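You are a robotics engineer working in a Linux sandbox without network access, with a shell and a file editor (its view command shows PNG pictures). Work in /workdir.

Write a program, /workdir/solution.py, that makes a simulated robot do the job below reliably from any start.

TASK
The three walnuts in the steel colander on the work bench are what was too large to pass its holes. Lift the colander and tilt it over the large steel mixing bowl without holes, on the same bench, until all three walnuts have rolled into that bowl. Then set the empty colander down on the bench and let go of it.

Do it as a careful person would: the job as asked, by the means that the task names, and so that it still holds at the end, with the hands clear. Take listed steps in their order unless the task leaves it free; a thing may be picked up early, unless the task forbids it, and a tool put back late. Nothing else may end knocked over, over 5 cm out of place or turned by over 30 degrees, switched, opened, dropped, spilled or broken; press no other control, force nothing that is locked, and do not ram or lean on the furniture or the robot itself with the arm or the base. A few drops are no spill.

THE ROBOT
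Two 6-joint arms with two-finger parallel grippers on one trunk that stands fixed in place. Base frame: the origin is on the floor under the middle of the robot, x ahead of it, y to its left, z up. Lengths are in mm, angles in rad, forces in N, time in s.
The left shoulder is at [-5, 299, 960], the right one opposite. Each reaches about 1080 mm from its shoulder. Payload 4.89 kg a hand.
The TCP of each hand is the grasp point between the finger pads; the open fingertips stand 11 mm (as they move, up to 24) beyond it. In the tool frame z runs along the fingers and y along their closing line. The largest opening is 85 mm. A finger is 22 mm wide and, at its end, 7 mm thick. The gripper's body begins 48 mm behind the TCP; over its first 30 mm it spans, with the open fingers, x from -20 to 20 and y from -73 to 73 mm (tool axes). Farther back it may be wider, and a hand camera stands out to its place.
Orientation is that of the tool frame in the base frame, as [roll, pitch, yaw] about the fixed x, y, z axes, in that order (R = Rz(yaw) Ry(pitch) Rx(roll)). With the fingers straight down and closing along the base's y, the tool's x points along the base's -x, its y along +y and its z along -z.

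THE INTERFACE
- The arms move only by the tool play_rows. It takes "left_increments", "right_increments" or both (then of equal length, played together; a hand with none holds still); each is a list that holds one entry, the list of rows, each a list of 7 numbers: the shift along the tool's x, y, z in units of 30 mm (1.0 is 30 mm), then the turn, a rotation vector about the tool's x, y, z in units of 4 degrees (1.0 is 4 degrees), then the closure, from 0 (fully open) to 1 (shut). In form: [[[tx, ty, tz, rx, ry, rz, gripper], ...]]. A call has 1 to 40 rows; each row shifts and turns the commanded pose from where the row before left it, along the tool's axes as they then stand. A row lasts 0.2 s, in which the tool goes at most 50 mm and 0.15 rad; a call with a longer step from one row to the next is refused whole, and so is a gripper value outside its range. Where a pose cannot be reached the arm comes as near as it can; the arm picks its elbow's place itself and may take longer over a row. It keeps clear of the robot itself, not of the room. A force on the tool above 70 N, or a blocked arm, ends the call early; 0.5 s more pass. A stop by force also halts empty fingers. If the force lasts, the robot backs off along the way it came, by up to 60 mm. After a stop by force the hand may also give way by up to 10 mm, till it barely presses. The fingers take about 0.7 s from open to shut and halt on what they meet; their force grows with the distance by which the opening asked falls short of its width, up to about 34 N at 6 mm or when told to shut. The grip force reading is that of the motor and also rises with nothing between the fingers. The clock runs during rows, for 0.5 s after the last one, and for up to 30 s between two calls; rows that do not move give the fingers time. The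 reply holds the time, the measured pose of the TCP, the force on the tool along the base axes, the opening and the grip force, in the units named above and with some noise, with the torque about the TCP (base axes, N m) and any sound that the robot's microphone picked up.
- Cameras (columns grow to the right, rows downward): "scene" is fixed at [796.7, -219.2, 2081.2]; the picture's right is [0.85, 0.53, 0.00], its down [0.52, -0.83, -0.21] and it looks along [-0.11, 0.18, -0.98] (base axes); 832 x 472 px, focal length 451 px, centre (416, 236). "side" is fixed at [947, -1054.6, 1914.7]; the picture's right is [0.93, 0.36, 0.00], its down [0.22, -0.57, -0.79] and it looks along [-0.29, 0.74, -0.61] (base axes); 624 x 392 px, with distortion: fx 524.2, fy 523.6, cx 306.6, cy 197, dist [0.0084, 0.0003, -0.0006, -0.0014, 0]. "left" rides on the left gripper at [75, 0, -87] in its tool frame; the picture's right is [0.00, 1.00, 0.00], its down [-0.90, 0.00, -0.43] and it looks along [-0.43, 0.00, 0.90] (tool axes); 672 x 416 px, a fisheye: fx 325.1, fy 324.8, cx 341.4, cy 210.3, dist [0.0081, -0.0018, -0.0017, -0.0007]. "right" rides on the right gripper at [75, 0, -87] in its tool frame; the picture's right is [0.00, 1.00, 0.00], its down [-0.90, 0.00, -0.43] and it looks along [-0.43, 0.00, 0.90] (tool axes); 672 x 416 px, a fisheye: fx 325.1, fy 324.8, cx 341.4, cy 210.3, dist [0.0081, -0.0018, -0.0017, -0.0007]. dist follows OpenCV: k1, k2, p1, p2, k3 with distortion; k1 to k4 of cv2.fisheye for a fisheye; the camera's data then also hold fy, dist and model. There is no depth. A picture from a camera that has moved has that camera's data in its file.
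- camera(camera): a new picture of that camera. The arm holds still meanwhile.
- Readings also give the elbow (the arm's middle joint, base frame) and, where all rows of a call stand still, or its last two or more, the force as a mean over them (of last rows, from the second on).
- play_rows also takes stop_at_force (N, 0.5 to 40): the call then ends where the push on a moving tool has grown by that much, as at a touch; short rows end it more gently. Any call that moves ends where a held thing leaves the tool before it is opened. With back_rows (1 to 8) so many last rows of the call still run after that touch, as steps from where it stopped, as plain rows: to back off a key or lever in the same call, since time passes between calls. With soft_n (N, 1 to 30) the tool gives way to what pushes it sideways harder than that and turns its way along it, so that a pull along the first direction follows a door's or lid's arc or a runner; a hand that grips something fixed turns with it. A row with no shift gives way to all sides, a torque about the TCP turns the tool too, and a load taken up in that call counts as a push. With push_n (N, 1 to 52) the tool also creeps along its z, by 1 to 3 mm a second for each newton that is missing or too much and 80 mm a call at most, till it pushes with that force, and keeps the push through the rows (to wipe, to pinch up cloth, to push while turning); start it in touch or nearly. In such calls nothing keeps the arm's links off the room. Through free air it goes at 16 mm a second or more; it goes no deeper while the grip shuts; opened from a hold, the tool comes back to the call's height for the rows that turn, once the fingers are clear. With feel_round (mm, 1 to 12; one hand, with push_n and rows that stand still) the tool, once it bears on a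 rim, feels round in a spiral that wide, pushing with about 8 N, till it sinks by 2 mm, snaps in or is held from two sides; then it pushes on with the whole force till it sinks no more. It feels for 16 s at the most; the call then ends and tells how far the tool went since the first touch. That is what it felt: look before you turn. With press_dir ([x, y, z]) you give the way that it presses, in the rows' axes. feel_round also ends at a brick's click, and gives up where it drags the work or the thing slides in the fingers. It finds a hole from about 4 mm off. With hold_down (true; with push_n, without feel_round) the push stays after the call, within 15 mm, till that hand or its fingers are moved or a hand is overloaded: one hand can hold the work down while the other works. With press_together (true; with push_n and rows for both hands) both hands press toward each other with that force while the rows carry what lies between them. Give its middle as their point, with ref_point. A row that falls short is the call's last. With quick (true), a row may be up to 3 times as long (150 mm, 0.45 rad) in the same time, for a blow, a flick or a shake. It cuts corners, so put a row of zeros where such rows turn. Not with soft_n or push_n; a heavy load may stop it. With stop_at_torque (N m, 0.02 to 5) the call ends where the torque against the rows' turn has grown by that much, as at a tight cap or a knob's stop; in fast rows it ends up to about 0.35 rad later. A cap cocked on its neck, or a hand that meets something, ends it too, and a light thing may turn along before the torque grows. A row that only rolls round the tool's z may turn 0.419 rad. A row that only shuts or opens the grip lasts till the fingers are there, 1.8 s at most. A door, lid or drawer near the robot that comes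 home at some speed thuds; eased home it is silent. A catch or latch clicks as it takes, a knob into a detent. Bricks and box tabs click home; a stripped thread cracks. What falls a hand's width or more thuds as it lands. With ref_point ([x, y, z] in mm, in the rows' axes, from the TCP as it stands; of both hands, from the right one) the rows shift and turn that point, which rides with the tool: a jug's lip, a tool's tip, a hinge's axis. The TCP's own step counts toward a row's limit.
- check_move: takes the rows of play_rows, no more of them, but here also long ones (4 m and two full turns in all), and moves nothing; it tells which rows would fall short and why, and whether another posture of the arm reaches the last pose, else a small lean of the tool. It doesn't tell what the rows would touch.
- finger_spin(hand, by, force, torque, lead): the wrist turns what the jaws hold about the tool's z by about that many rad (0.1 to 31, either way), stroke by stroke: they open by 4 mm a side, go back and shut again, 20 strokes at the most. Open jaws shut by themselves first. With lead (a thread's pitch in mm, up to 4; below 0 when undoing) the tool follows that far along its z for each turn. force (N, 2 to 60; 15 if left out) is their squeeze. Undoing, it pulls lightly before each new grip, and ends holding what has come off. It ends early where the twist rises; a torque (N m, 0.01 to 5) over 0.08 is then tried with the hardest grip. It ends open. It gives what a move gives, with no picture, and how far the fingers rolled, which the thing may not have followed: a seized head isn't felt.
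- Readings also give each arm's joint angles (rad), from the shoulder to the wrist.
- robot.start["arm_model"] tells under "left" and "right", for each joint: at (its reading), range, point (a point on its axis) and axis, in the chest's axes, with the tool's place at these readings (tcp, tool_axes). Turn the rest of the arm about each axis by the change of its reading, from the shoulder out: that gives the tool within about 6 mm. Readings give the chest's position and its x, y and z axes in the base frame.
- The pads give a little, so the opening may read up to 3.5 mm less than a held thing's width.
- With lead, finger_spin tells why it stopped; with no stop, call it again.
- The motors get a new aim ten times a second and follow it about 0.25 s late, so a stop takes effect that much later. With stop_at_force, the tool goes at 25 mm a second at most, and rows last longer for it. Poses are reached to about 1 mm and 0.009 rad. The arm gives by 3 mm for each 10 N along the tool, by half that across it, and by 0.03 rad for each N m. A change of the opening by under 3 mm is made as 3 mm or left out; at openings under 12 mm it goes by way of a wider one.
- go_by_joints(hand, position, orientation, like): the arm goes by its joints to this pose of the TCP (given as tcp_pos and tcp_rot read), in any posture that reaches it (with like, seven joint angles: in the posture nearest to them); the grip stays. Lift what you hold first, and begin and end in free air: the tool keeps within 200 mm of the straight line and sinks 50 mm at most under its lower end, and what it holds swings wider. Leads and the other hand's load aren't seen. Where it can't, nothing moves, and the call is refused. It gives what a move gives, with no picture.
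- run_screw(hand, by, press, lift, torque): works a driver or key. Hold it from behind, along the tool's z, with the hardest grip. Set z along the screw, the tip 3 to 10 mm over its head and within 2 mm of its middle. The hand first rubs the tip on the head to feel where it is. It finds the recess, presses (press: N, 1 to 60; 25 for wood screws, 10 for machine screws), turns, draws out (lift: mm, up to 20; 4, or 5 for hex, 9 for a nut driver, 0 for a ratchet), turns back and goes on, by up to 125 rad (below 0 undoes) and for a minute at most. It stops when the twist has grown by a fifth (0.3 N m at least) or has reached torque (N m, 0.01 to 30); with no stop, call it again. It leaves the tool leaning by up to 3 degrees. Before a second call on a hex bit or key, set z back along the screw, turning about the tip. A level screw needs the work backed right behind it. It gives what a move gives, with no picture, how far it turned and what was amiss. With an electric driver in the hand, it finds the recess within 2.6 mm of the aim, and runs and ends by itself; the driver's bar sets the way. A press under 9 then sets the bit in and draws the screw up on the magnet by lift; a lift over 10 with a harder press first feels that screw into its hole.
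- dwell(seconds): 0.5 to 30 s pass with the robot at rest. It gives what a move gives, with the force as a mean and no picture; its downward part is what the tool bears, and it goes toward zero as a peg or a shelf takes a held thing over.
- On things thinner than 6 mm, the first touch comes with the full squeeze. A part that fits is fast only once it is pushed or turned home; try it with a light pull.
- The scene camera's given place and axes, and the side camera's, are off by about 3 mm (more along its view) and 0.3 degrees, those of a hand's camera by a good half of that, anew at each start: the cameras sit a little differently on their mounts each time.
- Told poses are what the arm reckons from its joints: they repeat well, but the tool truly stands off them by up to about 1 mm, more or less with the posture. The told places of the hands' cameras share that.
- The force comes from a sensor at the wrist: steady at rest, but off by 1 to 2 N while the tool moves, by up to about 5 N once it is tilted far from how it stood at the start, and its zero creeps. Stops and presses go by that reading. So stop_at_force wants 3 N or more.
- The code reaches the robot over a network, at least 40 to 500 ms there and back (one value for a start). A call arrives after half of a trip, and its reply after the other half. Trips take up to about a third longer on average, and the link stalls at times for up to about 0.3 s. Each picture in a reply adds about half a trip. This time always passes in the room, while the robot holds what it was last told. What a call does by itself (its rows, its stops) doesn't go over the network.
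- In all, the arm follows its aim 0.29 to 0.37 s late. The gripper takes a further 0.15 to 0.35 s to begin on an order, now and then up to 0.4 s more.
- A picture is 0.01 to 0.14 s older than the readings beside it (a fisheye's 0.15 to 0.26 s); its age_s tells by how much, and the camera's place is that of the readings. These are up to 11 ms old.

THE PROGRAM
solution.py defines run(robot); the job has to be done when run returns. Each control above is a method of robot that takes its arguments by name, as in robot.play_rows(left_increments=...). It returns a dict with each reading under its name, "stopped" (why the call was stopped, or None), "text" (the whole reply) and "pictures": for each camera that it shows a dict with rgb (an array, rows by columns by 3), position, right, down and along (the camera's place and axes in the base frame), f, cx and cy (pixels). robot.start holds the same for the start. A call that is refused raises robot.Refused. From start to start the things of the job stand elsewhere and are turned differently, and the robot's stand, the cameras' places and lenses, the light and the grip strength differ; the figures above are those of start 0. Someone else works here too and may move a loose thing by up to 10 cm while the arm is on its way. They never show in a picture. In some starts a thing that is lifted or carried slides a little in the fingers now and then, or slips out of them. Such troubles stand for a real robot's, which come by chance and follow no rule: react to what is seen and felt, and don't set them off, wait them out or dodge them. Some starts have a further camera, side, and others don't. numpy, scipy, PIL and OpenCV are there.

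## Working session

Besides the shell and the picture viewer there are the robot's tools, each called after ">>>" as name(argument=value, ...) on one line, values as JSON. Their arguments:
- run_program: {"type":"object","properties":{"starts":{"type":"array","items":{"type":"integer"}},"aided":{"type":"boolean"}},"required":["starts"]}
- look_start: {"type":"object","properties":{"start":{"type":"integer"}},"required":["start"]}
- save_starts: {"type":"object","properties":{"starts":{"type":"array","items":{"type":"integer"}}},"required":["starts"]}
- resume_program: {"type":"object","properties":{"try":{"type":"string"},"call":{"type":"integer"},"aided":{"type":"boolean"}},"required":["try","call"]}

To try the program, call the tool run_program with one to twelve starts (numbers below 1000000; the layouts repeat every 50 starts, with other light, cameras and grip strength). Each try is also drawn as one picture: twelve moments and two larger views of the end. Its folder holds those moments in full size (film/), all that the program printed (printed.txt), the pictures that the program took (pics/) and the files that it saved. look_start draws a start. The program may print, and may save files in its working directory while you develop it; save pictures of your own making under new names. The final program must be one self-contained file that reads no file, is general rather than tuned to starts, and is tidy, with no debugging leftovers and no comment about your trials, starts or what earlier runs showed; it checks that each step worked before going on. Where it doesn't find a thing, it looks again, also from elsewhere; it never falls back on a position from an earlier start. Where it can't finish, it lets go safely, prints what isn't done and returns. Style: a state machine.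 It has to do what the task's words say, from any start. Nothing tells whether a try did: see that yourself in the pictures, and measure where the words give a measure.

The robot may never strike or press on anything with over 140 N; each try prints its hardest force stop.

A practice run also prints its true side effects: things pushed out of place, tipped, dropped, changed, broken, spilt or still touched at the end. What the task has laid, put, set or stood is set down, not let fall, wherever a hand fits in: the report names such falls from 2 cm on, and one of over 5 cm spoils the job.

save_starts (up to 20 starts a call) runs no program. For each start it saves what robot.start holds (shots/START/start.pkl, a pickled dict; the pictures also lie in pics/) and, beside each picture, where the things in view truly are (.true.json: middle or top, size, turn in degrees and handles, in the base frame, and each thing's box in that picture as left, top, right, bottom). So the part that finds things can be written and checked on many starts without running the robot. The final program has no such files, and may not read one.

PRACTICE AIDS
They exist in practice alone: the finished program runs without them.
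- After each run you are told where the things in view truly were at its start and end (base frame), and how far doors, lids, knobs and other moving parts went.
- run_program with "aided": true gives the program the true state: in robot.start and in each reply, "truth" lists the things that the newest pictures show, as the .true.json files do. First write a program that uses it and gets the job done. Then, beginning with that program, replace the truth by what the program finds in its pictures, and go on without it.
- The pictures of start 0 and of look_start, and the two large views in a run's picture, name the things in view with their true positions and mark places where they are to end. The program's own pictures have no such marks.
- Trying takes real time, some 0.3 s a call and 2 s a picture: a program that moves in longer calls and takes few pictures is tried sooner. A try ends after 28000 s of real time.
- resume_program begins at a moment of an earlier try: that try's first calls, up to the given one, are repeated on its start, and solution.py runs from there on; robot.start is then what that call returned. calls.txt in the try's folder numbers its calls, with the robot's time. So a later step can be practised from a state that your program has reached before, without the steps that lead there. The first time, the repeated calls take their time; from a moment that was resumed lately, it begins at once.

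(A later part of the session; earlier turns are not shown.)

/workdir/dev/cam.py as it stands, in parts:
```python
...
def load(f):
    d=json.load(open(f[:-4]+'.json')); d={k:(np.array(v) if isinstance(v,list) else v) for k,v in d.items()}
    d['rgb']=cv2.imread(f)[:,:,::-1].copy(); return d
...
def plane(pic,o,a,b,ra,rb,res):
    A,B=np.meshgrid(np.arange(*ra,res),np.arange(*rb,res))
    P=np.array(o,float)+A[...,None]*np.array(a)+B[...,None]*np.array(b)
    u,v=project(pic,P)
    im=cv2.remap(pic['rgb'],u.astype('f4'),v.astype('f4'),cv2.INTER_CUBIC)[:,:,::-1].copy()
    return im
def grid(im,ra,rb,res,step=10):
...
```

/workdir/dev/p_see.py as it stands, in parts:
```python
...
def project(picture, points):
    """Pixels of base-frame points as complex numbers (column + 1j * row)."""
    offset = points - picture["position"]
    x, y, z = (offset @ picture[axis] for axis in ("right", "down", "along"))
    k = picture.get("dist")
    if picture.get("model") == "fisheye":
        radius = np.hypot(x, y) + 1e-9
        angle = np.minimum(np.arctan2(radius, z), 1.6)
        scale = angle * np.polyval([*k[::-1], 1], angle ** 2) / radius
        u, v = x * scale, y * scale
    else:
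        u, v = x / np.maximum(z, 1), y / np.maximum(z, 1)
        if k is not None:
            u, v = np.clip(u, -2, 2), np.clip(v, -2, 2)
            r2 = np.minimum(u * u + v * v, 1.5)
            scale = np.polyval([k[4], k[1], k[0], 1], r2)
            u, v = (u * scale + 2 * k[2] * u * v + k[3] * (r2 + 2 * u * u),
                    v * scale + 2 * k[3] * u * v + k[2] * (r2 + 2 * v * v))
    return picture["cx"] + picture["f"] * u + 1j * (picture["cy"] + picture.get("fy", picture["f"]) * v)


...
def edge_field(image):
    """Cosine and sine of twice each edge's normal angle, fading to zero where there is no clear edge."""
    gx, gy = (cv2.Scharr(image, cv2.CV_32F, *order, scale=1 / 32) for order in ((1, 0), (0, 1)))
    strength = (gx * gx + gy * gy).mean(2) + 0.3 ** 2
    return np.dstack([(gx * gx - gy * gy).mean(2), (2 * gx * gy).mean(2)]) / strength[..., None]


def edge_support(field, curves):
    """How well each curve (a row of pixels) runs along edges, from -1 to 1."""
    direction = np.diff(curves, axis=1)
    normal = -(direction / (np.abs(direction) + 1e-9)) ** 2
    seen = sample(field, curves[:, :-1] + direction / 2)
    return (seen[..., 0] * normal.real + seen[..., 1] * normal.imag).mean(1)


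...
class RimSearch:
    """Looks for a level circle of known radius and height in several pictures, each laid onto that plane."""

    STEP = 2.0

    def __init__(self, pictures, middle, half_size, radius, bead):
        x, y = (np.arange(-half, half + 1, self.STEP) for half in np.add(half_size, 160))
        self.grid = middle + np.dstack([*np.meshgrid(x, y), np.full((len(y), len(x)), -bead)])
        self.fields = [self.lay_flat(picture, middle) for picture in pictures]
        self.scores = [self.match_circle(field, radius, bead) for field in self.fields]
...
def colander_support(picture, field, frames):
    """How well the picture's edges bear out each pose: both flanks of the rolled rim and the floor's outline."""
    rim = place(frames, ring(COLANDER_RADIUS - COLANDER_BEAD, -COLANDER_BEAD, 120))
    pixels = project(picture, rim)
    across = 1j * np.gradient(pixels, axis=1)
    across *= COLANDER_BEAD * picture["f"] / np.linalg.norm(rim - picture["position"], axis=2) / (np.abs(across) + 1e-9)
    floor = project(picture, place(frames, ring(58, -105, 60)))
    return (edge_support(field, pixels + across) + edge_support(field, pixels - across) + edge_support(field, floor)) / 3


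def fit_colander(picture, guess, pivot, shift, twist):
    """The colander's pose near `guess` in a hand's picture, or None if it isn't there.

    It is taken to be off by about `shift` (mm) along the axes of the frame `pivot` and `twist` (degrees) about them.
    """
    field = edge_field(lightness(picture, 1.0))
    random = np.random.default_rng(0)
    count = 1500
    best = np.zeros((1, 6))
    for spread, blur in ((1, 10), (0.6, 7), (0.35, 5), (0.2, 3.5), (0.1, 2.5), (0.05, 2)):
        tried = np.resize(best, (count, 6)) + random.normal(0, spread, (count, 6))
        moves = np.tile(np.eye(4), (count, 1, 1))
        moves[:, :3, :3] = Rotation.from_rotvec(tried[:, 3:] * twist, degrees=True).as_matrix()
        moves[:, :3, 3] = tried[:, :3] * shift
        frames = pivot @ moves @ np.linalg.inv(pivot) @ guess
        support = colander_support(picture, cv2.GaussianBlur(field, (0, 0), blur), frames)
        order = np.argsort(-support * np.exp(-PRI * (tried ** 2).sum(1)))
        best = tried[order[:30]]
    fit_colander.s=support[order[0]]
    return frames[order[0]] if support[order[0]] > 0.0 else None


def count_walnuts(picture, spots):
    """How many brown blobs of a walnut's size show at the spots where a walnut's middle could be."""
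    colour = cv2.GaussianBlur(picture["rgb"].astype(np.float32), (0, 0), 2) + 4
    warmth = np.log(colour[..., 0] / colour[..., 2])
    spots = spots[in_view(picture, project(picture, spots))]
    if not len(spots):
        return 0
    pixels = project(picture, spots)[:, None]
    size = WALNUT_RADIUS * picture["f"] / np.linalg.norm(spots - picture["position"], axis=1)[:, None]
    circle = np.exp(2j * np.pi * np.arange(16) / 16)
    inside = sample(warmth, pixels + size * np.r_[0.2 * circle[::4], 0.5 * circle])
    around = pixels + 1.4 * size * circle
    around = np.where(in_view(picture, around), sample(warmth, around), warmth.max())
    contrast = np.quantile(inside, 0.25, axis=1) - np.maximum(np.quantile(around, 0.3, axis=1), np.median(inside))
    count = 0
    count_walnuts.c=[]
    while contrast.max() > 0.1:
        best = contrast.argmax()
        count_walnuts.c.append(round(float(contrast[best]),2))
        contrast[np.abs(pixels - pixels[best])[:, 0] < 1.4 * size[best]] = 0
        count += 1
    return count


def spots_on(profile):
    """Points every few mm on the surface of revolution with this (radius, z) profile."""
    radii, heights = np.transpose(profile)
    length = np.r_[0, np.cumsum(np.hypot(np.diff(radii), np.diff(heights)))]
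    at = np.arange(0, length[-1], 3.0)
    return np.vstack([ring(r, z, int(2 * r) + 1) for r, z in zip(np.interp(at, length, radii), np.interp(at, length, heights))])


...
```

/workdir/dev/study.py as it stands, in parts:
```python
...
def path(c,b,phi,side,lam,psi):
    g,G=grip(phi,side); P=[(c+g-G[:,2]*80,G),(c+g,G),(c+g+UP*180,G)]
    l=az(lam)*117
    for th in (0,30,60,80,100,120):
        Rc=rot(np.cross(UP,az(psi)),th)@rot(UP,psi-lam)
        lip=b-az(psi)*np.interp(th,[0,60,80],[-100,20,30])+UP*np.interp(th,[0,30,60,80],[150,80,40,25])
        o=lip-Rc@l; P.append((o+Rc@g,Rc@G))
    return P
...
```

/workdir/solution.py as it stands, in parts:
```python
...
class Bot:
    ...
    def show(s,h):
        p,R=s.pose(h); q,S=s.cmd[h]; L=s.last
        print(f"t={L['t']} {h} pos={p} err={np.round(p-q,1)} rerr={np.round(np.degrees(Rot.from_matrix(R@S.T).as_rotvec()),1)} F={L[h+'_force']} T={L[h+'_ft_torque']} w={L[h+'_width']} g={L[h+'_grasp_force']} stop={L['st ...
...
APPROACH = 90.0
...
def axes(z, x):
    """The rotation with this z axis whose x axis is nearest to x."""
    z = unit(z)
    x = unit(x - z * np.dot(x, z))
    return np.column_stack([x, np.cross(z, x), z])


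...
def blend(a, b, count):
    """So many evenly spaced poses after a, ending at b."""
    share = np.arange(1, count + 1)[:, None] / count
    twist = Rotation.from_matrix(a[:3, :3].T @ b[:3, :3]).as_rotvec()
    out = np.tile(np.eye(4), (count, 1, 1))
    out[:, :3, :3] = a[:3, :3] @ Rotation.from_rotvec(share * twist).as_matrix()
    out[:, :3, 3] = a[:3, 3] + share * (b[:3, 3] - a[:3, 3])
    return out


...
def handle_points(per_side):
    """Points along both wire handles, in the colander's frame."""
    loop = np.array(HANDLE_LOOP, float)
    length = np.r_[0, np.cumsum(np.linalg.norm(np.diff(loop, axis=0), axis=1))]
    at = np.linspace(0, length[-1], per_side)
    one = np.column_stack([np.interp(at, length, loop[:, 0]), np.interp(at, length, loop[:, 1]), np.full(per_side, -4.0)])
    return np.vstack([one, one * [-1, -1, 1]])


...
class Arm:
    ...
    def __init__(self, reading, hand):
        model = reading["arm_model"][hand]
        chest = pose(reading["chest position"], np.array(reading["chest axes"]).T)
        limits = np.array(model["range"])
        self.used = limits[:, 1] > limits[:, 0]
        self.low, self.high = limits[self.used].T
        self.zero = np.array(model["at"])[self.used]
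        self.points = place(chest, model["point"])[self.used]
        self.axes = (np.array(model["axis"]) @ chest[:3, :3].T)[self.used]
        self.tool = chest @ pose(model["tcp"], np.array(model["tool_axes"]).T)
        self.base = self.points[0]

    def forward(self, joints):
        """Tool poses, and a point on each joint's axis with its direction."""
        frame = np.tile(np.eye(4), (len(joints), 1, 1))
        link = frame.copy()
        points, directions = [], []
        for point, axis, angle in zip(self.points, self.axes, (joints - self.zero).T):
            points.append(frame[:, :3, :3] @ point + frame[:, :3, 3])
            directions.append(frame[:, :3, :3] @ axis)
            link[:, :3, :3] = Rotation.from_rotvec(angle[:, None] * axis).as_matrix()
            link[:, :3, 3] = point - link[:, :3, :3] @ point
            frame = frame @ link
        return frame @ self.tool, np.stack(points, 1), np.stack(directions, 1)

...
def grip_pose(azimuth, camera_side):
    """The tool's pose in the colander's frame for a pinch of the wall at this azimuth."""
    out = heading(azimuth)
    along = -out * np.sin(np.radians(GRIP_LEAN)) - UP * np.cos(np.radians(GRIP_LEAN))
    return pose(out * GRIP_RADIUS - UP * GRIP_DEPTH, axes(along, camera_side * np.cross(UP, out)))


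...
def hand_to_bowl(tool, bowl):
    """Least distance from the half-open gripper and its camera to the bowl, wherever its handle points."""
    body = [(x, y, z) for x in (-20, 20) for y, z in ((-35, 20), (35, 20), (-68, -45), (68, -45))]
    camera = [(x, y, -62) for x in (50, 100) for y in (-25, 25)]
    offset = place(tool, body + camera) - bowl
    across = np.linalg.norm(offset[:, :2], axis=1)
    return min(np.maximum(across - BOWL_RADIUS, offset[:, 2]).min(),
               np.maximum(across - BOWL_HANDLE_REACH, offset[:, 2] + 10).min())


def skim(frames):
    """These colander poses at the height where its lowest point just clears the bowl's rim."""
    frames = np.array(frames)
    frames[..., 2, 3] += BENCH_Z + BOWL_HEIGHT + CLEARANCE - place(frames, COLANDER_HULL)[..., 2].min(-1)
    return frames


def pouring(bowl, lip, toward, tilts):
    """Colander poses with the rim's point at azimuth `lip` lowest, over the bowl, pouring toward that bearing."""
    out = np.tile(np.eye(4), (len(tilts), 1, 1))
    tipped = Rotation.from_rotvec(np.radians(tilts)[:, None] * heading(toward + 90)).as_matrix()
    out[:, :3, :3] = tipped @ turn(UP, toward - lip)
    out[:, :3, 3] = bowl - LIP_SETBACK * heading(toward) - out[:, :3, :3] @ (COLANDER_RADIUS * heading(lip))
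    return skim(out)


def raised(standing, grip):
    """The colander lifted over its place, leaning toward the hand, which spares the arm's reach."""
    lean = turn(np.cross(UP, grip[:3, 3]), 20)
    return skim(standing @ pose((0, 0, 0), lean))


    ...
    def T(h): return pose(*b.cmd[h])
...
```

```bash
cd /workdir/dev; cat t_see.py; echo ------; cat t_see2.py; echo ------; cat t_see3.py; echo -----; cat t_see4.py; echo ----; cat t_plan.py; echo; cat last.py mont.py cam.py; ls ../runs; cat ../runs/010_start2/out.txt
```

```text
exec(open('p_geom.py').read());exec(open('p_see.py').read())
import pickle,time,json,sys
np.set_printoptions(precision=2,suppress=True,linewidth=170)
for EPS in (0.15,0.3):
 for name,R,H in(('colander',115.5,124),('colander',117,124),('mixer bowl',99,149)):
  rows=[];F=[]
  for i in range(40):
    S=pickle.load(open(f'../shots/{i}/start.pkl','rb'));T=json.load(open(f'../shots/{i}/pics/000_scene.true.json'))['things']
    t=[x for x in T if x['name']==name][0];c=np.array(t['centre'])-(18.5*heading(t['yaw']) if R<100 else 0)
    v=TopView([S['pictures'][k] for k in('scene','side','left','right')],np.array([800,0,910.+H]),(450,800))
    sc=v.circle_scores(R); near=np.linalg.norm(v.grid[...,:2]-c[:2],axis=2)<30
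    ker=cv2.getStructuringElement(cv2.MORPH_ELLIPSE,(7,7))
    d=np.array([cv2.GaussianBlur(cv2.dilate(s,ker),(0,0),1.5) for s in sc])
    row=[]
    for s in (sc[0],d[[0,2,3]].sum(0),d.sum(0)):
        k=np.unravel_index(np.argmax(np.where(near,s,-9)),s.shape)
        row+=[s[k],s[~near].max(),*(v.grid[k]-c)[:2]]
    if row[1]>0.4: k=np.unravel_index(np.argmax(np.where(near,-9,sc[0])),s.shape);F.append((i,(v.grid[k]-T[0]['centre'])[:2].tolist()))
    rows.append(row)
  rows=np.array(rows);print(EPS,name,R,F[:6]);print(rows.min(0));print(np.median(rows,0));print(rows.max(0))
------
exec(open('p_geom.py').read());exec(open('p_see.py').read());exec(open('p_plan.py').read())
import pickle,time,glob,re
from mont import *
np.set_printoptions(precision=2,suppress=True,linewidth=170)
L=[]
for d in sorted(glob.glob('../runs/010*')):
    log=pickle.load(open(d+'/log.pkl','rb')); print(d)
    phi=float(re.search(r'plan (\S+)',open(d+'/out.txt').read())[1]); grip=grip_pose(phi,1)
    for tag in('pre','down','raised','ready','poured','back','off','inspect'):
        E=[e for e in log if e['tag']==tag]; K=E[-1]['known']; c=K['colander']; w=K['mixer bowl']
        b=np.array(w['centre'])-18.5*heading(w['yaw']); b[2]=1060; cc=np.array([*c['centre'][:2],1035]); o=tag.ljust(8)
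        if tag in('pre','off'):
            r=RimSearch([e['pic'] for e in E],cc+[31,-20,0],(120,120),118,3); r.handle_yaw();y=r.hs.argmax()-90
            o+=f" col {(r.middle-cc)[:2].round()} {r.score:.2f}/{r.rival:.2f} yaw {y-c['yaw']} {r.hs.max():.2f}/{r.hs[np.abs(np.arange(-90,90)-y)>10].max():.2f}"
            count_walnuts(E[0]['pic'],COLANDER_SPOTS+r.middle);o+=f' {count_walnuts.c[:4]}'
        if tag in('pre','raised','ready','inspect'):
            r=RimSearch([e['pic'] for e in E if e['cam']!='side'],b+[31,-20,0],(120,120),100,1)
            o+=f" bowl {(r.middle-b)[:2].round()} {r.score:.2f}/{r.rival:.2f} {np.array([s[p] for s,p in zip(r.scores,r.peaks)])}"
            if tag=='inspect': count_walnuts(E[0]['pic'],BOWL_SPOTS+r.middle);o+=f' {count_walnuts.c[:4]}'
        if tag in('down','raised','ready','poured','back'):
            tool=E[0]['tool'];t=time.time(); F=tool@np.linalg.inv(fit_held_colander(E[0]['pic'],tool,grip))
            o+=f" fit {fit_held_colander.s:.2f} {(tool[:3,:3].T@(place(F,[[0,0,-62.5]])[0]-c['centre'])).round()} tilt {np.degrees(np.arccos(F[2,2]))-c['tilt']:.1f}"
            count_walnuts(E[0]['pic'],place(F,COLANDER_SPOTS));o+=f' {count_walnuts.c[:4]}'
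        print(o)
------
exec(open('p_geom.py').read());exec(open('p_see.py').read());exec(open('p_plan.py').read())
import pickle,time,glob,re
from mont import *
np.set_printoptions(precision=2,suppress=True,linewidth=200)
L=[];prof=[]
for d in sorted(glob.glob('../runs/010*')):
    log=pickle.load(open(d+'/log.pkl','rb'))
    phi=float(re.search(r'plan (\S+)',open(d+'/out.txt').read())[1]); grip=grip_pose(phi,1)
    for e in log:
        if e['cam']!='left': continue
        c=e['known']['colander'];cc=np.array([*c['centre'][:2],1034])
        if e['tag'] in('pre','off'):
            f=edge_field(lightness(e['pic'],0.8)); rs=np.arange(104,124,1.)
            best=max(((lambda s:(np.sum(s**2),s))(edge_support(f,project(e['pic'],np.array([ring(r,0,120) for r in rs])+cc+[dx,dy,0]))) for dx in range(-8,9) for dy in range(-8,9)),key=lambda x:x[0])[1]
            prof.append(best)
        if (d[-1],e['tag']) in(('2','back'),('2','off'),('3','raised'),('4','back'),('4','off'),('6','poured')):
            im=(255*(e['pic']['rgb'][:,:,::-1]/255)**.7).astype('u1').copy()
            if e['tag']!='off':
                F=fit_colander(e['pic'],e['tool'],e['tool']@np.linalg.inv(grip))
                for r,z in((118,-2),(112,-1),(50,-108)):
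                    for p in project(e['pic'],place(F,ring(r,z,120))): cv2.circle(im,(int(p.real),int(p.imag)),1,(0,255,0),-1)
            L.append(im)
print(rs);print(np.array(prof)[:6]);print(np.mean(prof,0));mont(L,3,'m1.png',0.95)
-----
exec(open('p_geom.py').read());exec(open('p_see.py').read());exec(open('p_plan.py').read())
import pickle,time,glob,re,json
np.set_printoptions(precision=2,suppress=True,linewidth=200)
R=[]
for i in range(0,40,2):
    S=pickle.load(open(f'../shots/{i}/start.pkl','rb'));c=json.load(open(f'../shots/{i}/pics/000_scene.true.json'))['things'][0]['centre']
    row=[]
    for cams in(('scene','left','right'),('scene','side','left','right')):
        zs=np.arange(-43,44,10); sc=np.array([RimSearch([S['pictures'][k] for k in cams],np.array([*c[:2],1035+z]),(20,20),118,3).score for z in zs])
        w=np.maximum(sc-0.85*sc.max(),0);row+=[zs[sc.argmax()],round(w@zs/w.sum())]
    R.append(row)
print(np.array(R).T)
D=[]
for d in sorted(glob.glob('../runs/010*')):
    phi=float(re.search(r'plan (\S+)',open(d+'/out.txt').read())[1])
    D+=[(e,grip_pose(phi,1)) for e in pickle.load(open(d+'/log.pkl','rb')) if e['cam']=='left']
rng=np.random.default_rng(1)
for PRI in(0.02,0.05):
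    A=[];B=[];N=[]
    for e,grip in D:
        c=e['known']['colander'];tool=e['tool']
        if e['tag'] in('pre','off'):
            g=pose(np.array([*c['centre'][:2],1035])+rng.normal(0,5,3));F=fit_colander(e['pic'],g,g,(8,8,10),0);A.append([*(F[:3,3]-[*c['centre'][:2],1035]),fit_colander.s])
            fit_colander(e['pic'],tool@np.linalg.inv(grip),tool,(1,2.5,6),(2,12,3));N.append(fit_colander.s)
        elif e['tag']!='inspect':
            F=fit_colander(e['pic'],tool@pose([0,0,rng.normal(0,3)],turn([0,1,0],rng.normal(0,6)))@np.linalg.inv(grip),tool,(1,2.5,6),(2,12,3))
            B.append([*tool[:3,:3].T@(place(F,[[0,0,-62.5]])[0]-c['centre']),np.degrees(np.arccos(F[2,2]))-c['tilt'],fit_colander.s])
    for X in(A,B): print(PRI,np.mean(X,0),np.std(X,0),np.min(X,0),np.max(X,0))
    print('absent',max(N))
----
exec(open('p_geom.py').read());exec(open('p_plan.py').read())
import pickle,time,json
S=pickle.load(open('../shots/0/start.pkl','rb'))
for c,b in (([780,-250],[753,97]),([780,-250],[800,10]),([780,-150],[790,310]),([680,-250],[631,13]),([680,-150],[640,310]),([730,-150],[715,97]),([780,-330],[790,400]),([780,-350],[790,200]),([780,-250],[880,50]),([800,-250],[880,200]),([850,-250],[780,200])):
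    t=time.time(); st=pose([*c,1035]); bowl=np.array([*b,1060.]); out=[]
    for h in HANDS:
        a=Arm(S,h); G=plan_grips(a,a.zero,a.tool,st,bowl)
        if not G: continue
        P=plan_pours(a,np.array([g[2] for g in G]),[raised(st,g[0]) for g in G],[g[0] for g in G],bowl)
        o=sorted([(round(float(g[1]+p[0]),2),h,round(bearing(g[0][:3,3])),int(np.sign(np.cross(g[0][:3,3],g[0][:3,0])[2])),round(p[1])%360,round(p[2])%360) for g,p in zip(G,P) if p])
        out+=o[:1]
    print(c,b,out,round(time.time()-t,1))

import sys,glob
from mont import *
d=sorted(glob.glob('/workdir/runs/*'))[-1] if sys.argv[1]=='-' else glob.glob(f'/workdir/runs/{sys.argv[1]}*')[0]
fs=[f for f in sorted(glob.glob(d+'/pics/*.png')) if '/000' not in f and any(k in f.split('/')[-1] for k in sys.argv[2].split(','))]
if len(sys.argv)>5: fs=eval('fs['+sys.argv[5]+']')
mont(fs,int(sys.argv[3]),'/workdir/dev/m1.png',float(sys.argv[4]),[f.split('/')[-1][:-4] for f in fs])
import sys,cv2,numpy as np
def mont(files,cols,out,scale=1.0,labels=None):
    ims=[cv2.imread(f) if isinstance(f,str) else f for f in files]
    ims=[cv2.resize(i,None,fx=scale,fy=scale,interpolation=cv2.INTER_AREA if scale<1 else cv2.INTER_CUBIC) for i in ims]
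    h=max(i.shape[0] for i in ims);w=max(i.shape[1] for i in ims)
    rows=(len(ims)+cols-1)//cols
    M=np.zeros((rows*h,cols*w,3),np.uint8)
    for k,i in enumerate(ims):
        r,c=divmod(k,cols);M[r*h:r*h+i.shape[0],c*w:c*w+i.shape[1]]=i
        if labels: cv2.putText(M,str(labels[k]),(c*w+4,r*h+18),0,0.6,(0,255,0),2)
    cv2.imwrite(out,M)
import numpy as np,cv2,json
def load(f):
    d=json.load(open(f[:-4]+'.json')); d={k:(np.array(v) if isinstance(v,list) else v) for k,v in d.items()}
    d['rgb']=cv2.imread(f)[:,:,::-1].copy(); return d
def project(pic,P):
    d=np.asarray(P,float)-pic['position']
    x,y,z=d@pic['right'],d@pic['down'],d@pic['along']
    m=pic.get('model'); k=pic.get('dist')
    if m=='fisheye':
        r=np.hypot(x,y)+1e-9; t=np.arctan2(r,z); s=t*(1+k[0]*t**2+k[1]*t**4+k[2]*t**6+k[3]*t**8)/r; u,v=x*s,y*s
    else:
        u,v=x/z,y/z
        if k is not None:
            r2=u*u+v*v; g=1+k[0]*r2+k[1]*r2**2+k[4]*r2**3
            u,v=u*g+2*k[2]*u*v+k[3]*(r2+2*u*u),v*g+k[2]*(r2+2*v*v)+2*k[3]*u*v
    return pic['cx']+pic['f']*u,pic['cy']+pic.get('fy',pic['f'])*v
def plane(pic,o,a,b,ra,rb,res):
    A,B=np.meshgrid(np.arange(*ra,res),np.arange(*rb,res))
    P=np.array(o,float)+A[...,None]*np.array(a)+B[...,None]*np.array(b)
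    u,v=project(pic,P)
    im=cv2.remap(pic['rgb'],u.astype('f4'),v.astype('f4'),cv2.INTER_CUBIC)[:,:,::-1].copy()
    return im
def grid(im,ra,rb,res,step=10):
    im=(255*(im/255.)**0.6).astype('u1')
    for a in range(ra[0],ra[1],step):
        for b in range(rb[0],rb[1],step):
            cv2.circle(im,(int((a-ra[0])/res),int((b-rb[0])/res)),1,(0,255,0),-1)
        cv2.putText(im,str(a),(int((a-ra[0])/res)-8,10),0,.35,(0,0,255))
    for b in range(rb[0],rb[1],step): cv2.putText(im,str(b),(0,int((b-rb[0])/res)+4),0,.35,(0,0,255))
    return im
003_start0
004_start0
005_start0
006_start0
007_start0
009_start1
010_start2
010_start3
010_start4
010_start5
010_start6
010_start7
010_start8
start 0.0 [680.0, -150.0, 972.0] 0.0 0 inhand [-336. -334.  350.] [680.0, 147.0, 985.0] -102.0
plan 130.0 -90.0 -151.76329741774262
pre 7.1 [680.0, -150.0, 972.0] 0.0 0 inhand [ -1. -95. 153.] [680.0, 147.0, 985.0] -102.0
down 10.1 [680.0, -150.0, 972.0] 0.0 0 inhand [ -0. -94.  63.] [680.0, 147.0, 985.0] -102.0
raised 17.1 [693.0, -165.0, 1165.0] 2.0 21 inhand [ -1. -93.  61.] [680.0, 147.0, 985.0] -102.0
ready 23.7 [809.0, 223.0, 1169.0] -61.0 47 inhand [  8. -94.  62.] [680.0, 147.0, 985.0] -102.0
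heard thud, thud
poured 33.1 [727.0, 179.0, 1210.0] -59.0 102 inhand [  7. -94.  60.] [680.0, 147.0, 985.0] -102.0
back 42.0 [685.0, -170.0, 1165.0] -1.0 21 inhand [  9. -93.  61.] [680.0, 147.0, 985.0] -102.0
off 51.5 [670.0, -157.0, 972.0] -4.0 0 inhand [ 12. -93. 153.] [680.0, 147.0, 985.0] -102.0
inspect 55.3 [670.0, -157.0, 972.0] -4.0 0 inhand [  60. -304.  198.] [680.0, 147.0, 985.0] -102.0
```

View /workdir/start0/pics/000_scene.png

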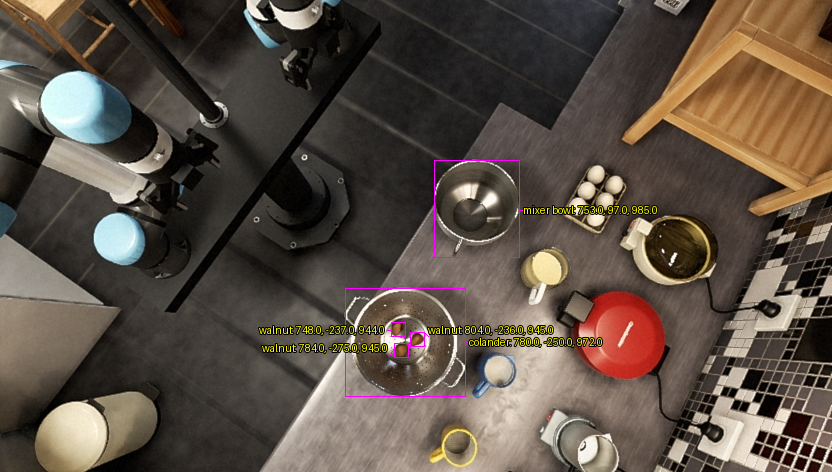

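View /workdir/start0/pics/000_side.png

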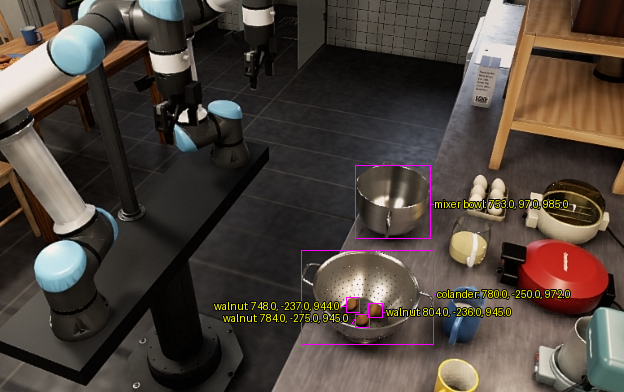

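```bash
cd /workdir/dev; cat > final.py <<'EOF'
"""Pour the walnuts from the colander into the mixing bowl, then set the colander down on the bench.

One hand pinches the colander's wall and tips it over the bowl; the other keeps aside and lends its camera.
Lengths are in mm and angles in degrees, unless said otherwise. Poses are 4 x 4 matrices in the base frame.
"""
from collections import Counter
from contextlib import suppress
from enum import Enum

import cv2
import numpy as np
from scipy.spatial.transform import Rotation

UP = np.array([0.0, 0.0, 1.0])
SIDES = {"left": 1, "right": -1}

# The things. A vessel's frame has its origin in the middle of the rim and z out of the mouth.
BOWL_RADIUS, BOWL_HEIGHT, BOWL_HANDLE_REACH = 100.0, 150.0, 137.0
COLANDER_RADIUS, COLANDER_HEIGHT = 118.0, 125.0
COLANDER_PROFILE = [(COLANDER_RADIUS, 0), (108, -25), (103, -45), (90, -70), (62, -COLANDER_HEIGHT)]
COLANDER_FLOOR = (58.0, -105.0)
COLANDER_BEAD, BOWL_BEAD = 3.0, 1.0  # half the thickness of each rim
HANDLE_LOOP = [(116, -32), (140, -29), (147, -20), (147, 20), (140, 29), (116, 32)]
WALNUTS, WALNUT_RADIUS = 3, 16.5

# Where to search: the strip ahead that the arms reach, at the usual heights of a bench.
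WORKSPACE_MIDDLE, WORKSPACE_HALF_SIZE = np.array([800.0, 0.0, 0.0]), (290, 640)
BENCH_HEIGHTS = range(850, 971, 30)
NEARBY = (130, 130)  # half the size of the area in which a thing is sought again
POST, LOOKOUT = np.array([540.0, 480.0, 1380.0]), np.array([560.0, 220.0, 1400.0])  # left hand; mirrored for the right

# The pads pinch the wall below the rim's flange and lie flush with it.
GRIP_RADIUS, GRIP_DEPTH, GRIP_LEAN = 107.5, 28.0, 16.0
HALF_OPEN, SHUT = 0.5, 1.0
THINNEST_HOLD, THICKEST_HOLD = 2.0, 12.0

STANDOFF = 100.0  # of the hand before and after the grip
HOVER = 15.0  # the bench is felt for this far above and below where it is expected
CLEARANCE, WRIST_CLEARANCE = 25.0, 70.0  # over the bowl's rim
SPACING = 275.0  # between the middles of colander and bowl when it is set down
LIP_SETBACK = 30.0  # of the pouring lip from the bowl's middle
READY_TILT, BRINK_TILT, POUR_TILT, UTMOST_TILT = 50.0, 66.0, 104.0, 114.0
LEAST_ROOM = 0.12  # rad to joint limits and singularities
MOST_VISITS = 8  # of any one state


# ---------------------------------------------------------------- geometry

def unit(v):
    return np.asarray(v, float) / np.linalg.norm(v)


def heading(degrees):
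    return np.stack([np.cos(np.radians(degrees)), np.sin(np.radians(degrees)), np.zeros(np.shape(degrees))], -1)


def bearing(v):
    return np.degrees(np.arctan2(v[1], v[0]))


def turn(axis, degrees):
    return Rotation.from_rotvec(unit(axis) * np.radians(degrees)).as_matrix()


def pose(position, rotation=np.eye(3)):
    out = np.eye(4)
    out[:3, :3], out[:3, 3] = rotation, position
    return out


def axes(z, x):
    """The rotation with this z axis whose x axis is nearest to x."""
    z = unit(z)
    x = unit(x - z * np.dot(x, z))
    return np.column_stack([x, np.cross(z, x), z])


def place(frame, points):
    return np.asarray(points, float) @ np.swapaxes(frame[..., :3, :3], -1, -2) + frame[..., None, :3, 3]


def gap(a, b):
    """Distance and angle between two poses."""
    cosine = (np.sum(a[:3, :3] * b[:3, :3]) - 1) / 2
    return np.array([np.linalg.norm(a[:3, 3] - b[:3, 3]), np.degrees(np.arccos(np.clip(cosine, -1, 1)))])


def within(a, b, mm, degrees):
    return all(gap(a, b) < (mm, degrees))


def blend(a, b, count):
    """So many evenly spaced poses after a, ending at b."""
    share = np.arange(1, count + 1)[:, None] / count
    twist = Rotation.from_matrix(a[:3, :3].T @ b[:3, :3]).as_rotvec()
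    out = np.tile(np.eye(4), (count, 1, 1))
    out[:, :3, :3] = a[:3, :3] @ Rotation.from_rotvec(share * twist).as_matrix()
    out[:, :3, 3] = a[:3, 3] + share * (b[:3, 3] - a[:3, 3])
    return out


def ring(radius, z=0.0, count=24):
    return radius * heading(np.arange(count) * 360.0 / count) + z * UP


def resample(corners, count):
    """So many evenly spaced points along a polyline."""
    length = np.r_[0, np.cumsum(np.linalg.norm(np.diff(corners, axis=0), axis=1))]
    return np.transpose([np.interp(np.linspace(0, length[-1], count), length, part) for part in np.transpose(corners)])


def handle_points(per_side):
    """Points along both wire handles, in the colander's frame."""
    one = np.column_stack([resample(HANDLE_LOOP, per_side), np.full(per_side, -COLANDER_BEAD)])
    return np.vstack([one, one * [-1, -1, 1]])


def revolve(profile):
    """Points every few mm on the surface of revolution with this (radius, z) profile."""
    return np.vstack([ring(radius, z, int(2 * radius) + 1) for radius, z in resample(profile, 36)])


COLANDER_HULL = np.vstack([ring(radius, z) for radius, z in COLANDER_PROFILE] + [handle_points(7)])
# Where the middle of a walnut can lie in each vessel.
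COLANDER_SPOTS = revolve([(0, -91), (46, -91), (76, -60), (87, -38)])
BOWL_SPOTS = revolve([(0, -131), (50, -131), (66, -115)])


# ---------------------------------------------------------------- vision

def project(picture, points):
    """Pixels of base-frame points as complex numbers (column + 1j * row)."""
    offset = points - picture["position"]
    x, y, z = (offset @ picture[axis] for axis in ("right", "down", "along"))
    k = picture.get("dist")
    if picture.get("model") == "fisheye":
        radius = np.hypot(x, y) + 1e-9
        angle = np.minimum(np.arctan2(radius, z), 1.6)
        scale = angle * np.polyval([*k[::-1], 1], angle ** 2) / radius
        u, v = x * scale, y * scale
    else:
        u, v = x / np.maximum(z, 1), y / np.maximum(z, 1)
        if k is not None:
            u, v = np.clip(u, -2, 2), np.clip(v, -2, 2)
            r2 = np.minimum(u * u + v * v, 1.5)
            scale = np.polyval([k[4], k[1], k[0], 1], r2)
            u, v = (u * scale + 2 * k[2] * u * v + k[3] * (r2 + 2 * u * u),
                    v * scale + 2 * k[3] * u * v + k[2] * (r2 + 2 * v * v))
    return picture["cx"] + picture["f"] * u + 1j * (picture["cy"] + picture.get("fy", picture["f"]) * v)


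def sample(image, pixels):
    return cv2.remap(image, pixels.real.astype(np.float32), pixels.imag.astype(np.float32), cv2.INTER_LINEAR)


def in_view(picture, pixels):
    rows, columns = picture["rgb"].shape[:2]
    return (pixels.real > 1) & (pixels.real < columns - 2) & (pixels.imag > 1) & (pixels.imag < rows - 2)


def lightness(picture, blur):
    return cv2.GaussianBlur(np.sqrt(picture["rgb"].astype(np.float32) + 4), (0, 0), blur)


def edge_field(image):
    """Cosine and sine of twice each edge's normal angle, fading to zero where there is no clear edge."""
    gx, gy = (cv2.Scharr(image, cv2.CV_32F, *order, scale=1 / 32) for order in ((1, 0), (0, 1)))
    strength = (gx * gx + gy * gy).mean(2) + 0.3 ** 2
    return np.dstack([(gx * gx - gy * gy).mean(2), (2 * gx * gy).mean(2)]) / strength[..., None]


def edge_support(field, curves):
    """How well each curve (a row of pixels) runs along edges, from -1 to 1."""
    direction = np.diff(curves, axis=1)
    normal = -(direction / (np.abs(direction) + 1e-9)) ** 2
    seen = sample(field, curves[:, :-1] + direction / 2)
    return (seen[..., 0] * normal.real + seen[..., 1] * normal.imag).mean(1)


def peak(scores):
    return np.unravel_index(np.argmax(scores), scores.shape)


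class RimSearch:
    """Looks for a level circle of known radius and height in several pictures, each laid onto that plane."""

    STEP = 2.0

    def __init__(self, pictures, middle, half_size, radius, bead):
        x, y = (np.arange(-half, half + 1, self.STEP) for half in np.add(half_size, 160))
        self.grid = middle + np.dstack([*np.meshgrid(x, y), np.full((len(y), len(x)), -bead)])
        self.fields = [self.lay_flat(picture, middle) for picture in pictures]
        scores = [self.match_circle(field, radius, bead) for field in self.fields]
        slack = cv2.getStructuringElement(cv2.MORPH_ELLIPSE, (7, 7))  # the cameras disagree by some mm
        total = sum(cv2.GaussianBlur(cv2.dilate(score, slack), (0, 0), 1.5) for score in scores)
        total *= np.outer(np.abs(y) <= half_size[1], np.abs(x) <= half_size[0])
        apart = np.linalg.norm(self.grid - self.grid[peak(total)], axis=2)
        self.peaks = [peak(np.where(apart < 14, score, -1)) for score in scores]
        weights = [max(score[at], 0.01) ** 3 / np.sum((self.grid[at] - picture["position"]) ** 2)
                   for picture, score, at in zip(pictures, scores, self.peaks)]
        self.middle = np.average([self.grid[at] for at in self.peaks], axis=0, weights=weights) + bead * UP
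        self.score, self.rival = total.max(), total[apart > 30].max()

    def stands_out(self):
        return self.score > max(0.35, 1.5 * self.rival)

    def confirms(self, expected):
        """A partly hidden rim needs less support where it was last seen."""
        return self.score > 0.25 and np.linalg.norm(self.middle - expected) < 15

    def lay_flat(self, picture, middle):
        pixels = project(picture, self.grid)
        seen = cv2.erode(in_view(picture, pixels).astype(np.uint8), np.ones((3, 3), np.uint8))
        pixels_per_step = self.STEP * picture["f"] / np.linalg.norm(middle - picture["position"])
        return edge_field(sample(lightness(picture, max(0.5, 0.4 * pixels_per_step)), pixels)) * seen[..., None]

    def match_circle(self, field, radius, bead):
        reach = int(radius / self.STEP) + 8
        x, y = np.meshgrid(*[np.arange(-reach, reach + 1) * self.STEP] * 2)
        off = np.abs(np.hypot(x, y) - radius + bead) - bead
        band, beside = np.exp(-0.5 * (off / 2) ** 2), np.exp(-0.5 * ((off - 9) / 2) ** 2)
        kernel = (band / band.sum() - beside / beside.sum()) * np.exp(2j * np.arctan2(y, x))
        return sum(cv2.filter2D(field[..., i], -1, part, borderType=cv2.BORDER_CONSTANT)
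                   for i, part in enumerate((kernel.real, kernel.imag)))

    def handle_yaw(self, about=0.0):
        """The bearing of the colander's handles on this rim, within 90 degrees of `about`; None if they don't show."""
        yaws = about + np.arange(-90, 90)
        support = np.zeros(len(yaws))
        for loop in np.split(handle_points(30) @ [1, 1j, 0] / self.STEP, 2):
            turned = loop * np.exp(1j * np.radians(yaws))[:, None]
            for field, (row, column) in zip(self.fields, self.peaks):
                support += edge_support(cv2.GaussianBlur(field, (0, 0), 1), turned + column + 1j * row)
        return yaws[support.argmax()] if support.max() > 0.4 else None


def colander_support(picture, field, frames):
    """How well the picture's edges bear out each pose: both flanks of the rolled rim and the floor's outline."""
    rim = place(frames, ring(COLANDER_RADIUS - COLANDER_BEAD, -COLANDER_BEAD, 120))
    pixels = project(picture, rim)
    across = 1j * np.gradient(pixels, axis=1)
    across *= COLANDER_BEAD * picture["f"] / np.linalg.norm(rim - picture["position"], axis=2) / (np.abs(across) + 1e-9)
    floor = project(picture, place(frames, ring(*COLANDER_FLOOR, 60)))
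    return np.mean([edge_support(field, curves) for curves in (pixels + across, pixels - across, floor)], axis=0)


def fit_colander(picture, guess, pivot, shift, twist):
    """The colander's pose near `guess` in a hand's picture, or None if it doesn't show there.

    It is taken to be off by about `shift` along the axes of the frame `pivot` and by `twist` about them.
    """
    field = edge_field(lightness(picture, 1.0))
    random = np.random.default_rng(0)
    count = 1500
    best = np.zeros((1, 6))
    for spread, blur in ((1, 10), (0.6, 7), (0.35, 5), (0.2, 3.5), (0.1, 2.5), (0.05, 2)):
        tried = np.resize(best, (count, 6)) + random.normal(0, spread, (count, 6))
        moves = np.tile(np.eye(4), (count, 1, 1))
        moves[:, :3, :3] = Rotation.from_rotvec(np.radians(tried[:, 3:] * twist)).as_matrix()
        moves[:, :3, 3] = tried[:, :3] * shift
        frames = pivot @ moves @ np.linalg.inv(pivot) @ guess
        support = colander_support(picture, cv2.GaussianBlur(field, (0, 0), blur), frames)
        order = np.argsort(-support * np.exp(-0.05 * (tried ** 2).sum(1)))
        best = tried[order[:30]]
    return frames[order[0]] if support[order[0]] > 0.16 else None


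def find_vessels(pictures):
    """The colander's pose and the middle of the bowl's rim anywhere in the workspace, or None."""
    rim = max((RimSearch(pictures, WORKSPACE_MIDDLE + (bench + COLANDER_HEIGHT) * UP, WORKSPACE_HALF_SIZE,
                         COLANDER_RADIUS, COLANDER_BEAD) for bench in BENCH_HEIGHTS), key=lambda found: found.score)
    level = rim.middle[2] - COLANDER_HEIGHT + BOWL_HEIGHT
    bowl = RimSearch(pictures, WORKSPACE_MIDDLE + level * UP, WORKSPACE_HALF_SIZE, BOWL_RADIUS, BOWL_BEAD)
    yaw = rim.handle_yaw()
    distinct = np.linalg.norm(rim.middle - bowl.middle) > 2 * BOWL_RADIUS
    if rim.stands_out() and bowl.stands_out() and distinct and yaw is not None:
        return pose(rim.middle, turn(UP, yaw)), bowl.middle
    return None


def refind_colander(pictures, close_up, expected):
    """The exact pose of the colander standing upright near the expected one, or None."""
    rim = RimSearch(pictures, expected[:3, 3], NEARBY, COLANDER_RADIUS, COLANDER_BEAD)
    yaw = rim.handle_yaw(bearing(expected[:3, 0]))
    if not (rim.confirms(expected[:3, 3]) or rim.stands_out() and yaw is not None):
        return None
    guess = pose(rim.middle, expected[:3, :3] if yaw is None else turn(UP, yaw))
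    return fit_colander(close_up, guess, guess, shift=(8, 8, 10), twist=0)


def refind_bowl(pictures, expected):
    """The middle of the bowl's rim near the expected one, or None."""
    rim = RimSearch(pictures, expected, NEARBY, BOWL_RADIUS, BOWL_BEAD)
    return rim.middle if rim.confirms(expected) or rim.stands_out() else None


def count_walnuts(picture, spots):
    """How many brown blobs of a walnut's size show at these spots."""
    colour = cv2.GaussianBlur(picture["rgb"].astype(np.float32), (0, 0), 2) + 4
    warmth = np.log(colour[..., 0] / colour[..., 2])
    pixels = project(picture, spots)[:, None]
    size = WALNUT_RADIUS * picture["f"] / np.linalg.norm(spots - picture["position"], axis=1)[:, None]
    circle = np.exp(2j * np.pi * np.arange(16) / 16)
    inside = sample(warmth, pixels + size * np.r_[0.2 * circle[::4], 0.5 * circle])
    around = pixels + 1.4 * size * circle
    around = np.where(in_view(picture, around), sample(warmth, around), warmth.max())
    contrast = np.quantile(inside, 0.25, axis=1) - np.maximum(np.quantile(around, 0.3, axis=1), np.median(inside))
    count = 0
    while contrast.max() > 0.4:
        best = contrast.argmax()
        contrast[np.abs(pixels - pixels[best])[:, 0] < 1.4 * size[best]] = 0
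        count += 1
    return count


# ---------------------------------------------------------------- planning

class Arm:
    """Kinematics of one arm (joints in rad), for many postures at once."""

    def __init__(self, reading, name):
        model = reading["arm_model"][name]
        chest = pose(reading["chest position"], np.array(reading["chest axes"]).T)
        limits = np.array(model["range"])
        self.side = SIDES[name]
        self.used = limits[:, 1] > limits[:, 0]
        self.low, self.high = limits[self.used].T
        self.zero = np.array(model["at"])[self.used]
        self.points = place(chest, model["point"])[self.used]
        self.axes = (np.array(model["axis"]) @ chest[:3, :3].T)[self.used]
        self.tool = chest @ pose(model["tcp"], np.array(model["tool_axes"]).T)
        self.shoulder = self.points[0]

    def forward(self, joints):
        """Tool poses, and a point on each joint's axis with its direction."""
        frame = np.tile(np.eye(4), (len(joints), 1, 1))
        link = frame.copy()
        points, directions = [], []
        for point, axis, angle in zip(self.points, self.axes, (joints - self.zero).T):
            points.append(frame[:, :3, :3] @ point + frame[:, :3, 3])
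            directions.append(frame[:, :3, :3] @ axis)
            link[:, :3, :3] = Rotation.from_rotvec(angle[:, None] * axis).as_matrix()
            link[:, :3, 3] = point - link[:, :3, :3] @ point
            frame = frame @ link
        return frame @ self.tool, np.stack(points, 1), np.stack(directions, 1)

    def follow(self, joints, paths, bowl):
        """Trace tool paths. Gives the last postures, and each path's room to joint limits and singularities.

        The room is negative where a path is out of reach, or takes the wrist down to the bowl or over to the other hand.
        """
        joints = np.broadcast_to(joints, (len(paths), len(self.zero))).copy()
        room = np.full(len(paths), np.inf)
        for goal in np.swapaxes(paths, 0, 1):
            for _ in range(5):
                tool, points, directions = self.forward(joints)
                twist = 0.5 * np.cross(tool[:, :3, :3], goal[:, :3, :3], axis=1).sum(2)
                error = np.hstack([(goal[:, :3, 3] - tool[:, :3, 3]) / 300, twist])
                jacobian = np.dstack([np.cross(directions, tool[:, None, :3, 3] - points) / 300, directions])
                normal = jacobian @ np.swapaxes(jacobian, 1, 2) + 1e-4 * np.eye(len(self.zero))
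                step = np.linalg.solve(normal, jacobian @ error[..., None])[..., 0]
                step /= np.maximum(1, np.abs(step).max(1, keepdims=True) / 0.4)
                joints = np.clip(joints + step, self.low, self.high)
            wrist, bend = points[:, -3:], np.linalg.norm(np.cross(directions[:, -3], directions[:, -1]), axis=1)
            room = np.minimum.reduce([room, bend, (joints - self.low).min(1), (self.high - joints).min(1)])
            too_low = wrist[..., 2].min(1) < bowl[2] + WRIST_CLEARANCE
            too_far_across = (-self.side * wrist[..., 1]).max(1) > POST[1] - 180
            room[too_low | too_far_across | (np.linalg.norm(error, axis=1) > 0.005)] = -1
        return joints, room


def grip_pose(azimuth, camera_side):
    """The tool's pose in the colander's frame for a pinch of the wall at this azimuth."""
    out = heading(azimuth)
    along = -out * np.sin(np.radians(GRIP_LEAN)) - UP * np.cos(np.radians(GRIP_LEAN))
    return pose(out * GRIP_RADIUS - UP * GRIP_DEPTH, axes(along, camera_side * np.cross(UP, out)))


def backed_off(tool, distance=STANDOFF):
    return tool @ pose(-distance * UP)


def watching(position, target):
    """The tool's pose at this position with its camera turned to the target."""
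    sight = unit(target - position)
    return pose(position, axes(sight - 0.75 * UP, -heading(bearing(sight))))


def hand_to_bowl(tool, bowl):
    """Least distance from the half-open gripper and its camera to the bowl, wherever its handle points."""
    body = [(x, y, z) for x in (-20, 20) for y, z in ((-35, 20), (35, 20), (-68, -45), (68, -45))]
    camera = [(x, y, -62) for x in (50, 100) for y in (-25, 25)]
    offset = place(tool, body + camera) - bowl
    across = np.linalg.norm(offset[:, :2], axis=1)
    return min(np.maximum(across - BOWL_RADIUS, offset[:, 2]).min(),
               np.maximum(across - BOWL_HANDLE_REACH, offset[:, 2] + 10).min())


def skim(frames, bowl):
    """These colander poses at the height where its lowest point just clears the bowl's rim."""
    frames = np.array(frames)
    frames[..., 2, 3] += bowl[2] + CLEARANCE - place(frames, COLANDER_HULL)[..., 2].min(-1)
    return frames


def raised(standing, grip, bowl):
    """The colander lifted over its place, leaning toward the hand, which spares the arm's reach."""
    lean = turn(np.cross(UP, grip[:3, 3]), 20)
    return skim(standing @ pose((0, 0, 0), lean), bowl)


def pouring(bowl, lip, toward, tilts):
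    """Colander poses with the rim's point at azimuth `lip` lowest, over the bowl, pouring toward that bearing."""
    out = np.tile(np.eye(4), (len(tilts), 1, 1))
    tipped = Rotation.from_rotvec(np.radians(tilts)[:, None] * heading(toward + 90)).as_matrix()
    out[:, :3, :3] = tipped @ turn(UP, toward - lip)
    out[:, :3, 3] = bowl - LIP_SETBACK * heading(toward) - out[:, :3, :3] @ (COLANDER_RADIUS * heading(lip))
    return skim(out, bowl)


def plan_grips(hand, standing, bowl):
    """The grips by which this hand can raise the colander, each as (cost, grip, posture after raising)."""
    grips = [grip_pose(half + azimuth, side) for half in (0, 180) for azimuth in range(30, 151, 20) for side in (1, -1)]
    paths = []
    for grip in grips:
        held = standing @ grip
        paths.append(np.vstack([blend(hand.tool, backed_off(held), 10), blend(backed_off(held), held, 2),
                                blend(standing, raised(standing, grip, bowl), 4) @ grip]))
    postures, rooms = hand.arm.follow(hand.joints, paths, bowl)
    spaces = [hand_to_bowl(standing @ grip, bowl) for grip in grips]
    return [(-2 * min(room, 0.4) - min(space, 40) / 100, grip, posture)
            for grip, posture, room, space in zip(grips, postures, rooms, spaces) if room > LEAST_ROOM and space > 8]


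def plan_pour(arm, joints, start, grip, bowl):
    """The best (cost, lip, bearing) to pour with from this pose of the held colander, or None if out of reach."""
    options, paths = [], []
    for aside in range(-60, 61, 20):
        lip = bearing(-grip[:3, 3]) + aside
        toward_handle = abs(lip % 180 - 90)
        if toward_handle > 36:
            continue
        for swing in range(-120, 121, 20):
            toward = bearing(start[:3, :3] @ heading(lip)) + swing
            pour = pouring(bowl, lip, toward, np.linspace(READY_TILT, UTMOST_TILT, 7))
            paths.append(np.vstack([skim(blend(start, pour[0], 8), bowl), pour[1:]]) @ grip)
            options.append((abs(aside) / 200 + abs(swing) / 600 + toward_handle / 300, lip, toward))
    _, rooms = arm.follow(joints, paths, bowl)
    return min(((cost - 2 * min(room, 0.5), lip, toward)
                for (cost, lip, toward), room in zip(options, rooms) if room > LEAST_ROOM), default=None)


def plan_views(hand, bowl):
    """The tool poses in this hand's reach from which its camera sees the bowl's floor."""
    views = [pose(bowl - 20 * ahead + 110 * UP, axes(0.17 * ahead - UP, -ahead))
             for ahead in heading(bearing(bowl - hand.arm.shoulder) + np.array([0, 50, -50]))]
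    _, rooms = hand.arm.follow(hand.joints, [blend(hand.tool, view, 10) for view in views], bowl)
    return [view for view, room in zip(views, rooms) if room > LEAST_ROOM]


# ---------------------------------------------------------------- motion

class Halted(Exception):
    """A move did not end as it should."""


class Hand:
    """One gripper, moved by poses, with its latest readings."""

    def __init__(self, robot, name):
        self.robot, self.name = robot, name
        self.arm = Arm(robot.start, name)
        self.mirror = np.array([1, SIDES[name], 1])
        self.closure = HALF_OPEN
        self.read(robot.start)

    def read(self, reply):
        rotation = Rotation.from_euler("xyz", reply[f"{self.name}_tcp_rot"]).as_matrix()
        self.tool = pose(reply[f"{self.name}_tcp_pos"], rotation)
        self.joints = np.array(reply[f"{self.name}_joint angles"])[self.arm.used]
        self.width = reply[f"{self.name}_width"]
        self.holds = self.closure == SHUT and THINNEST_HOLD < self.width < THICKEST_HOLD

    def play(self, waypoints, mm, degrees, **options):
        """Go through the waypoints in rows of at most this size. Gives the reason if the robot stopped early."""
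        poses = [self.tool]
        for goal in waypoints:
            poses.extend(blend(poses[-1], goal, int(max(gap(poses[-1], goal) / (mm, degrees))) + 1))
        for first in range(1, len(poses), 40):
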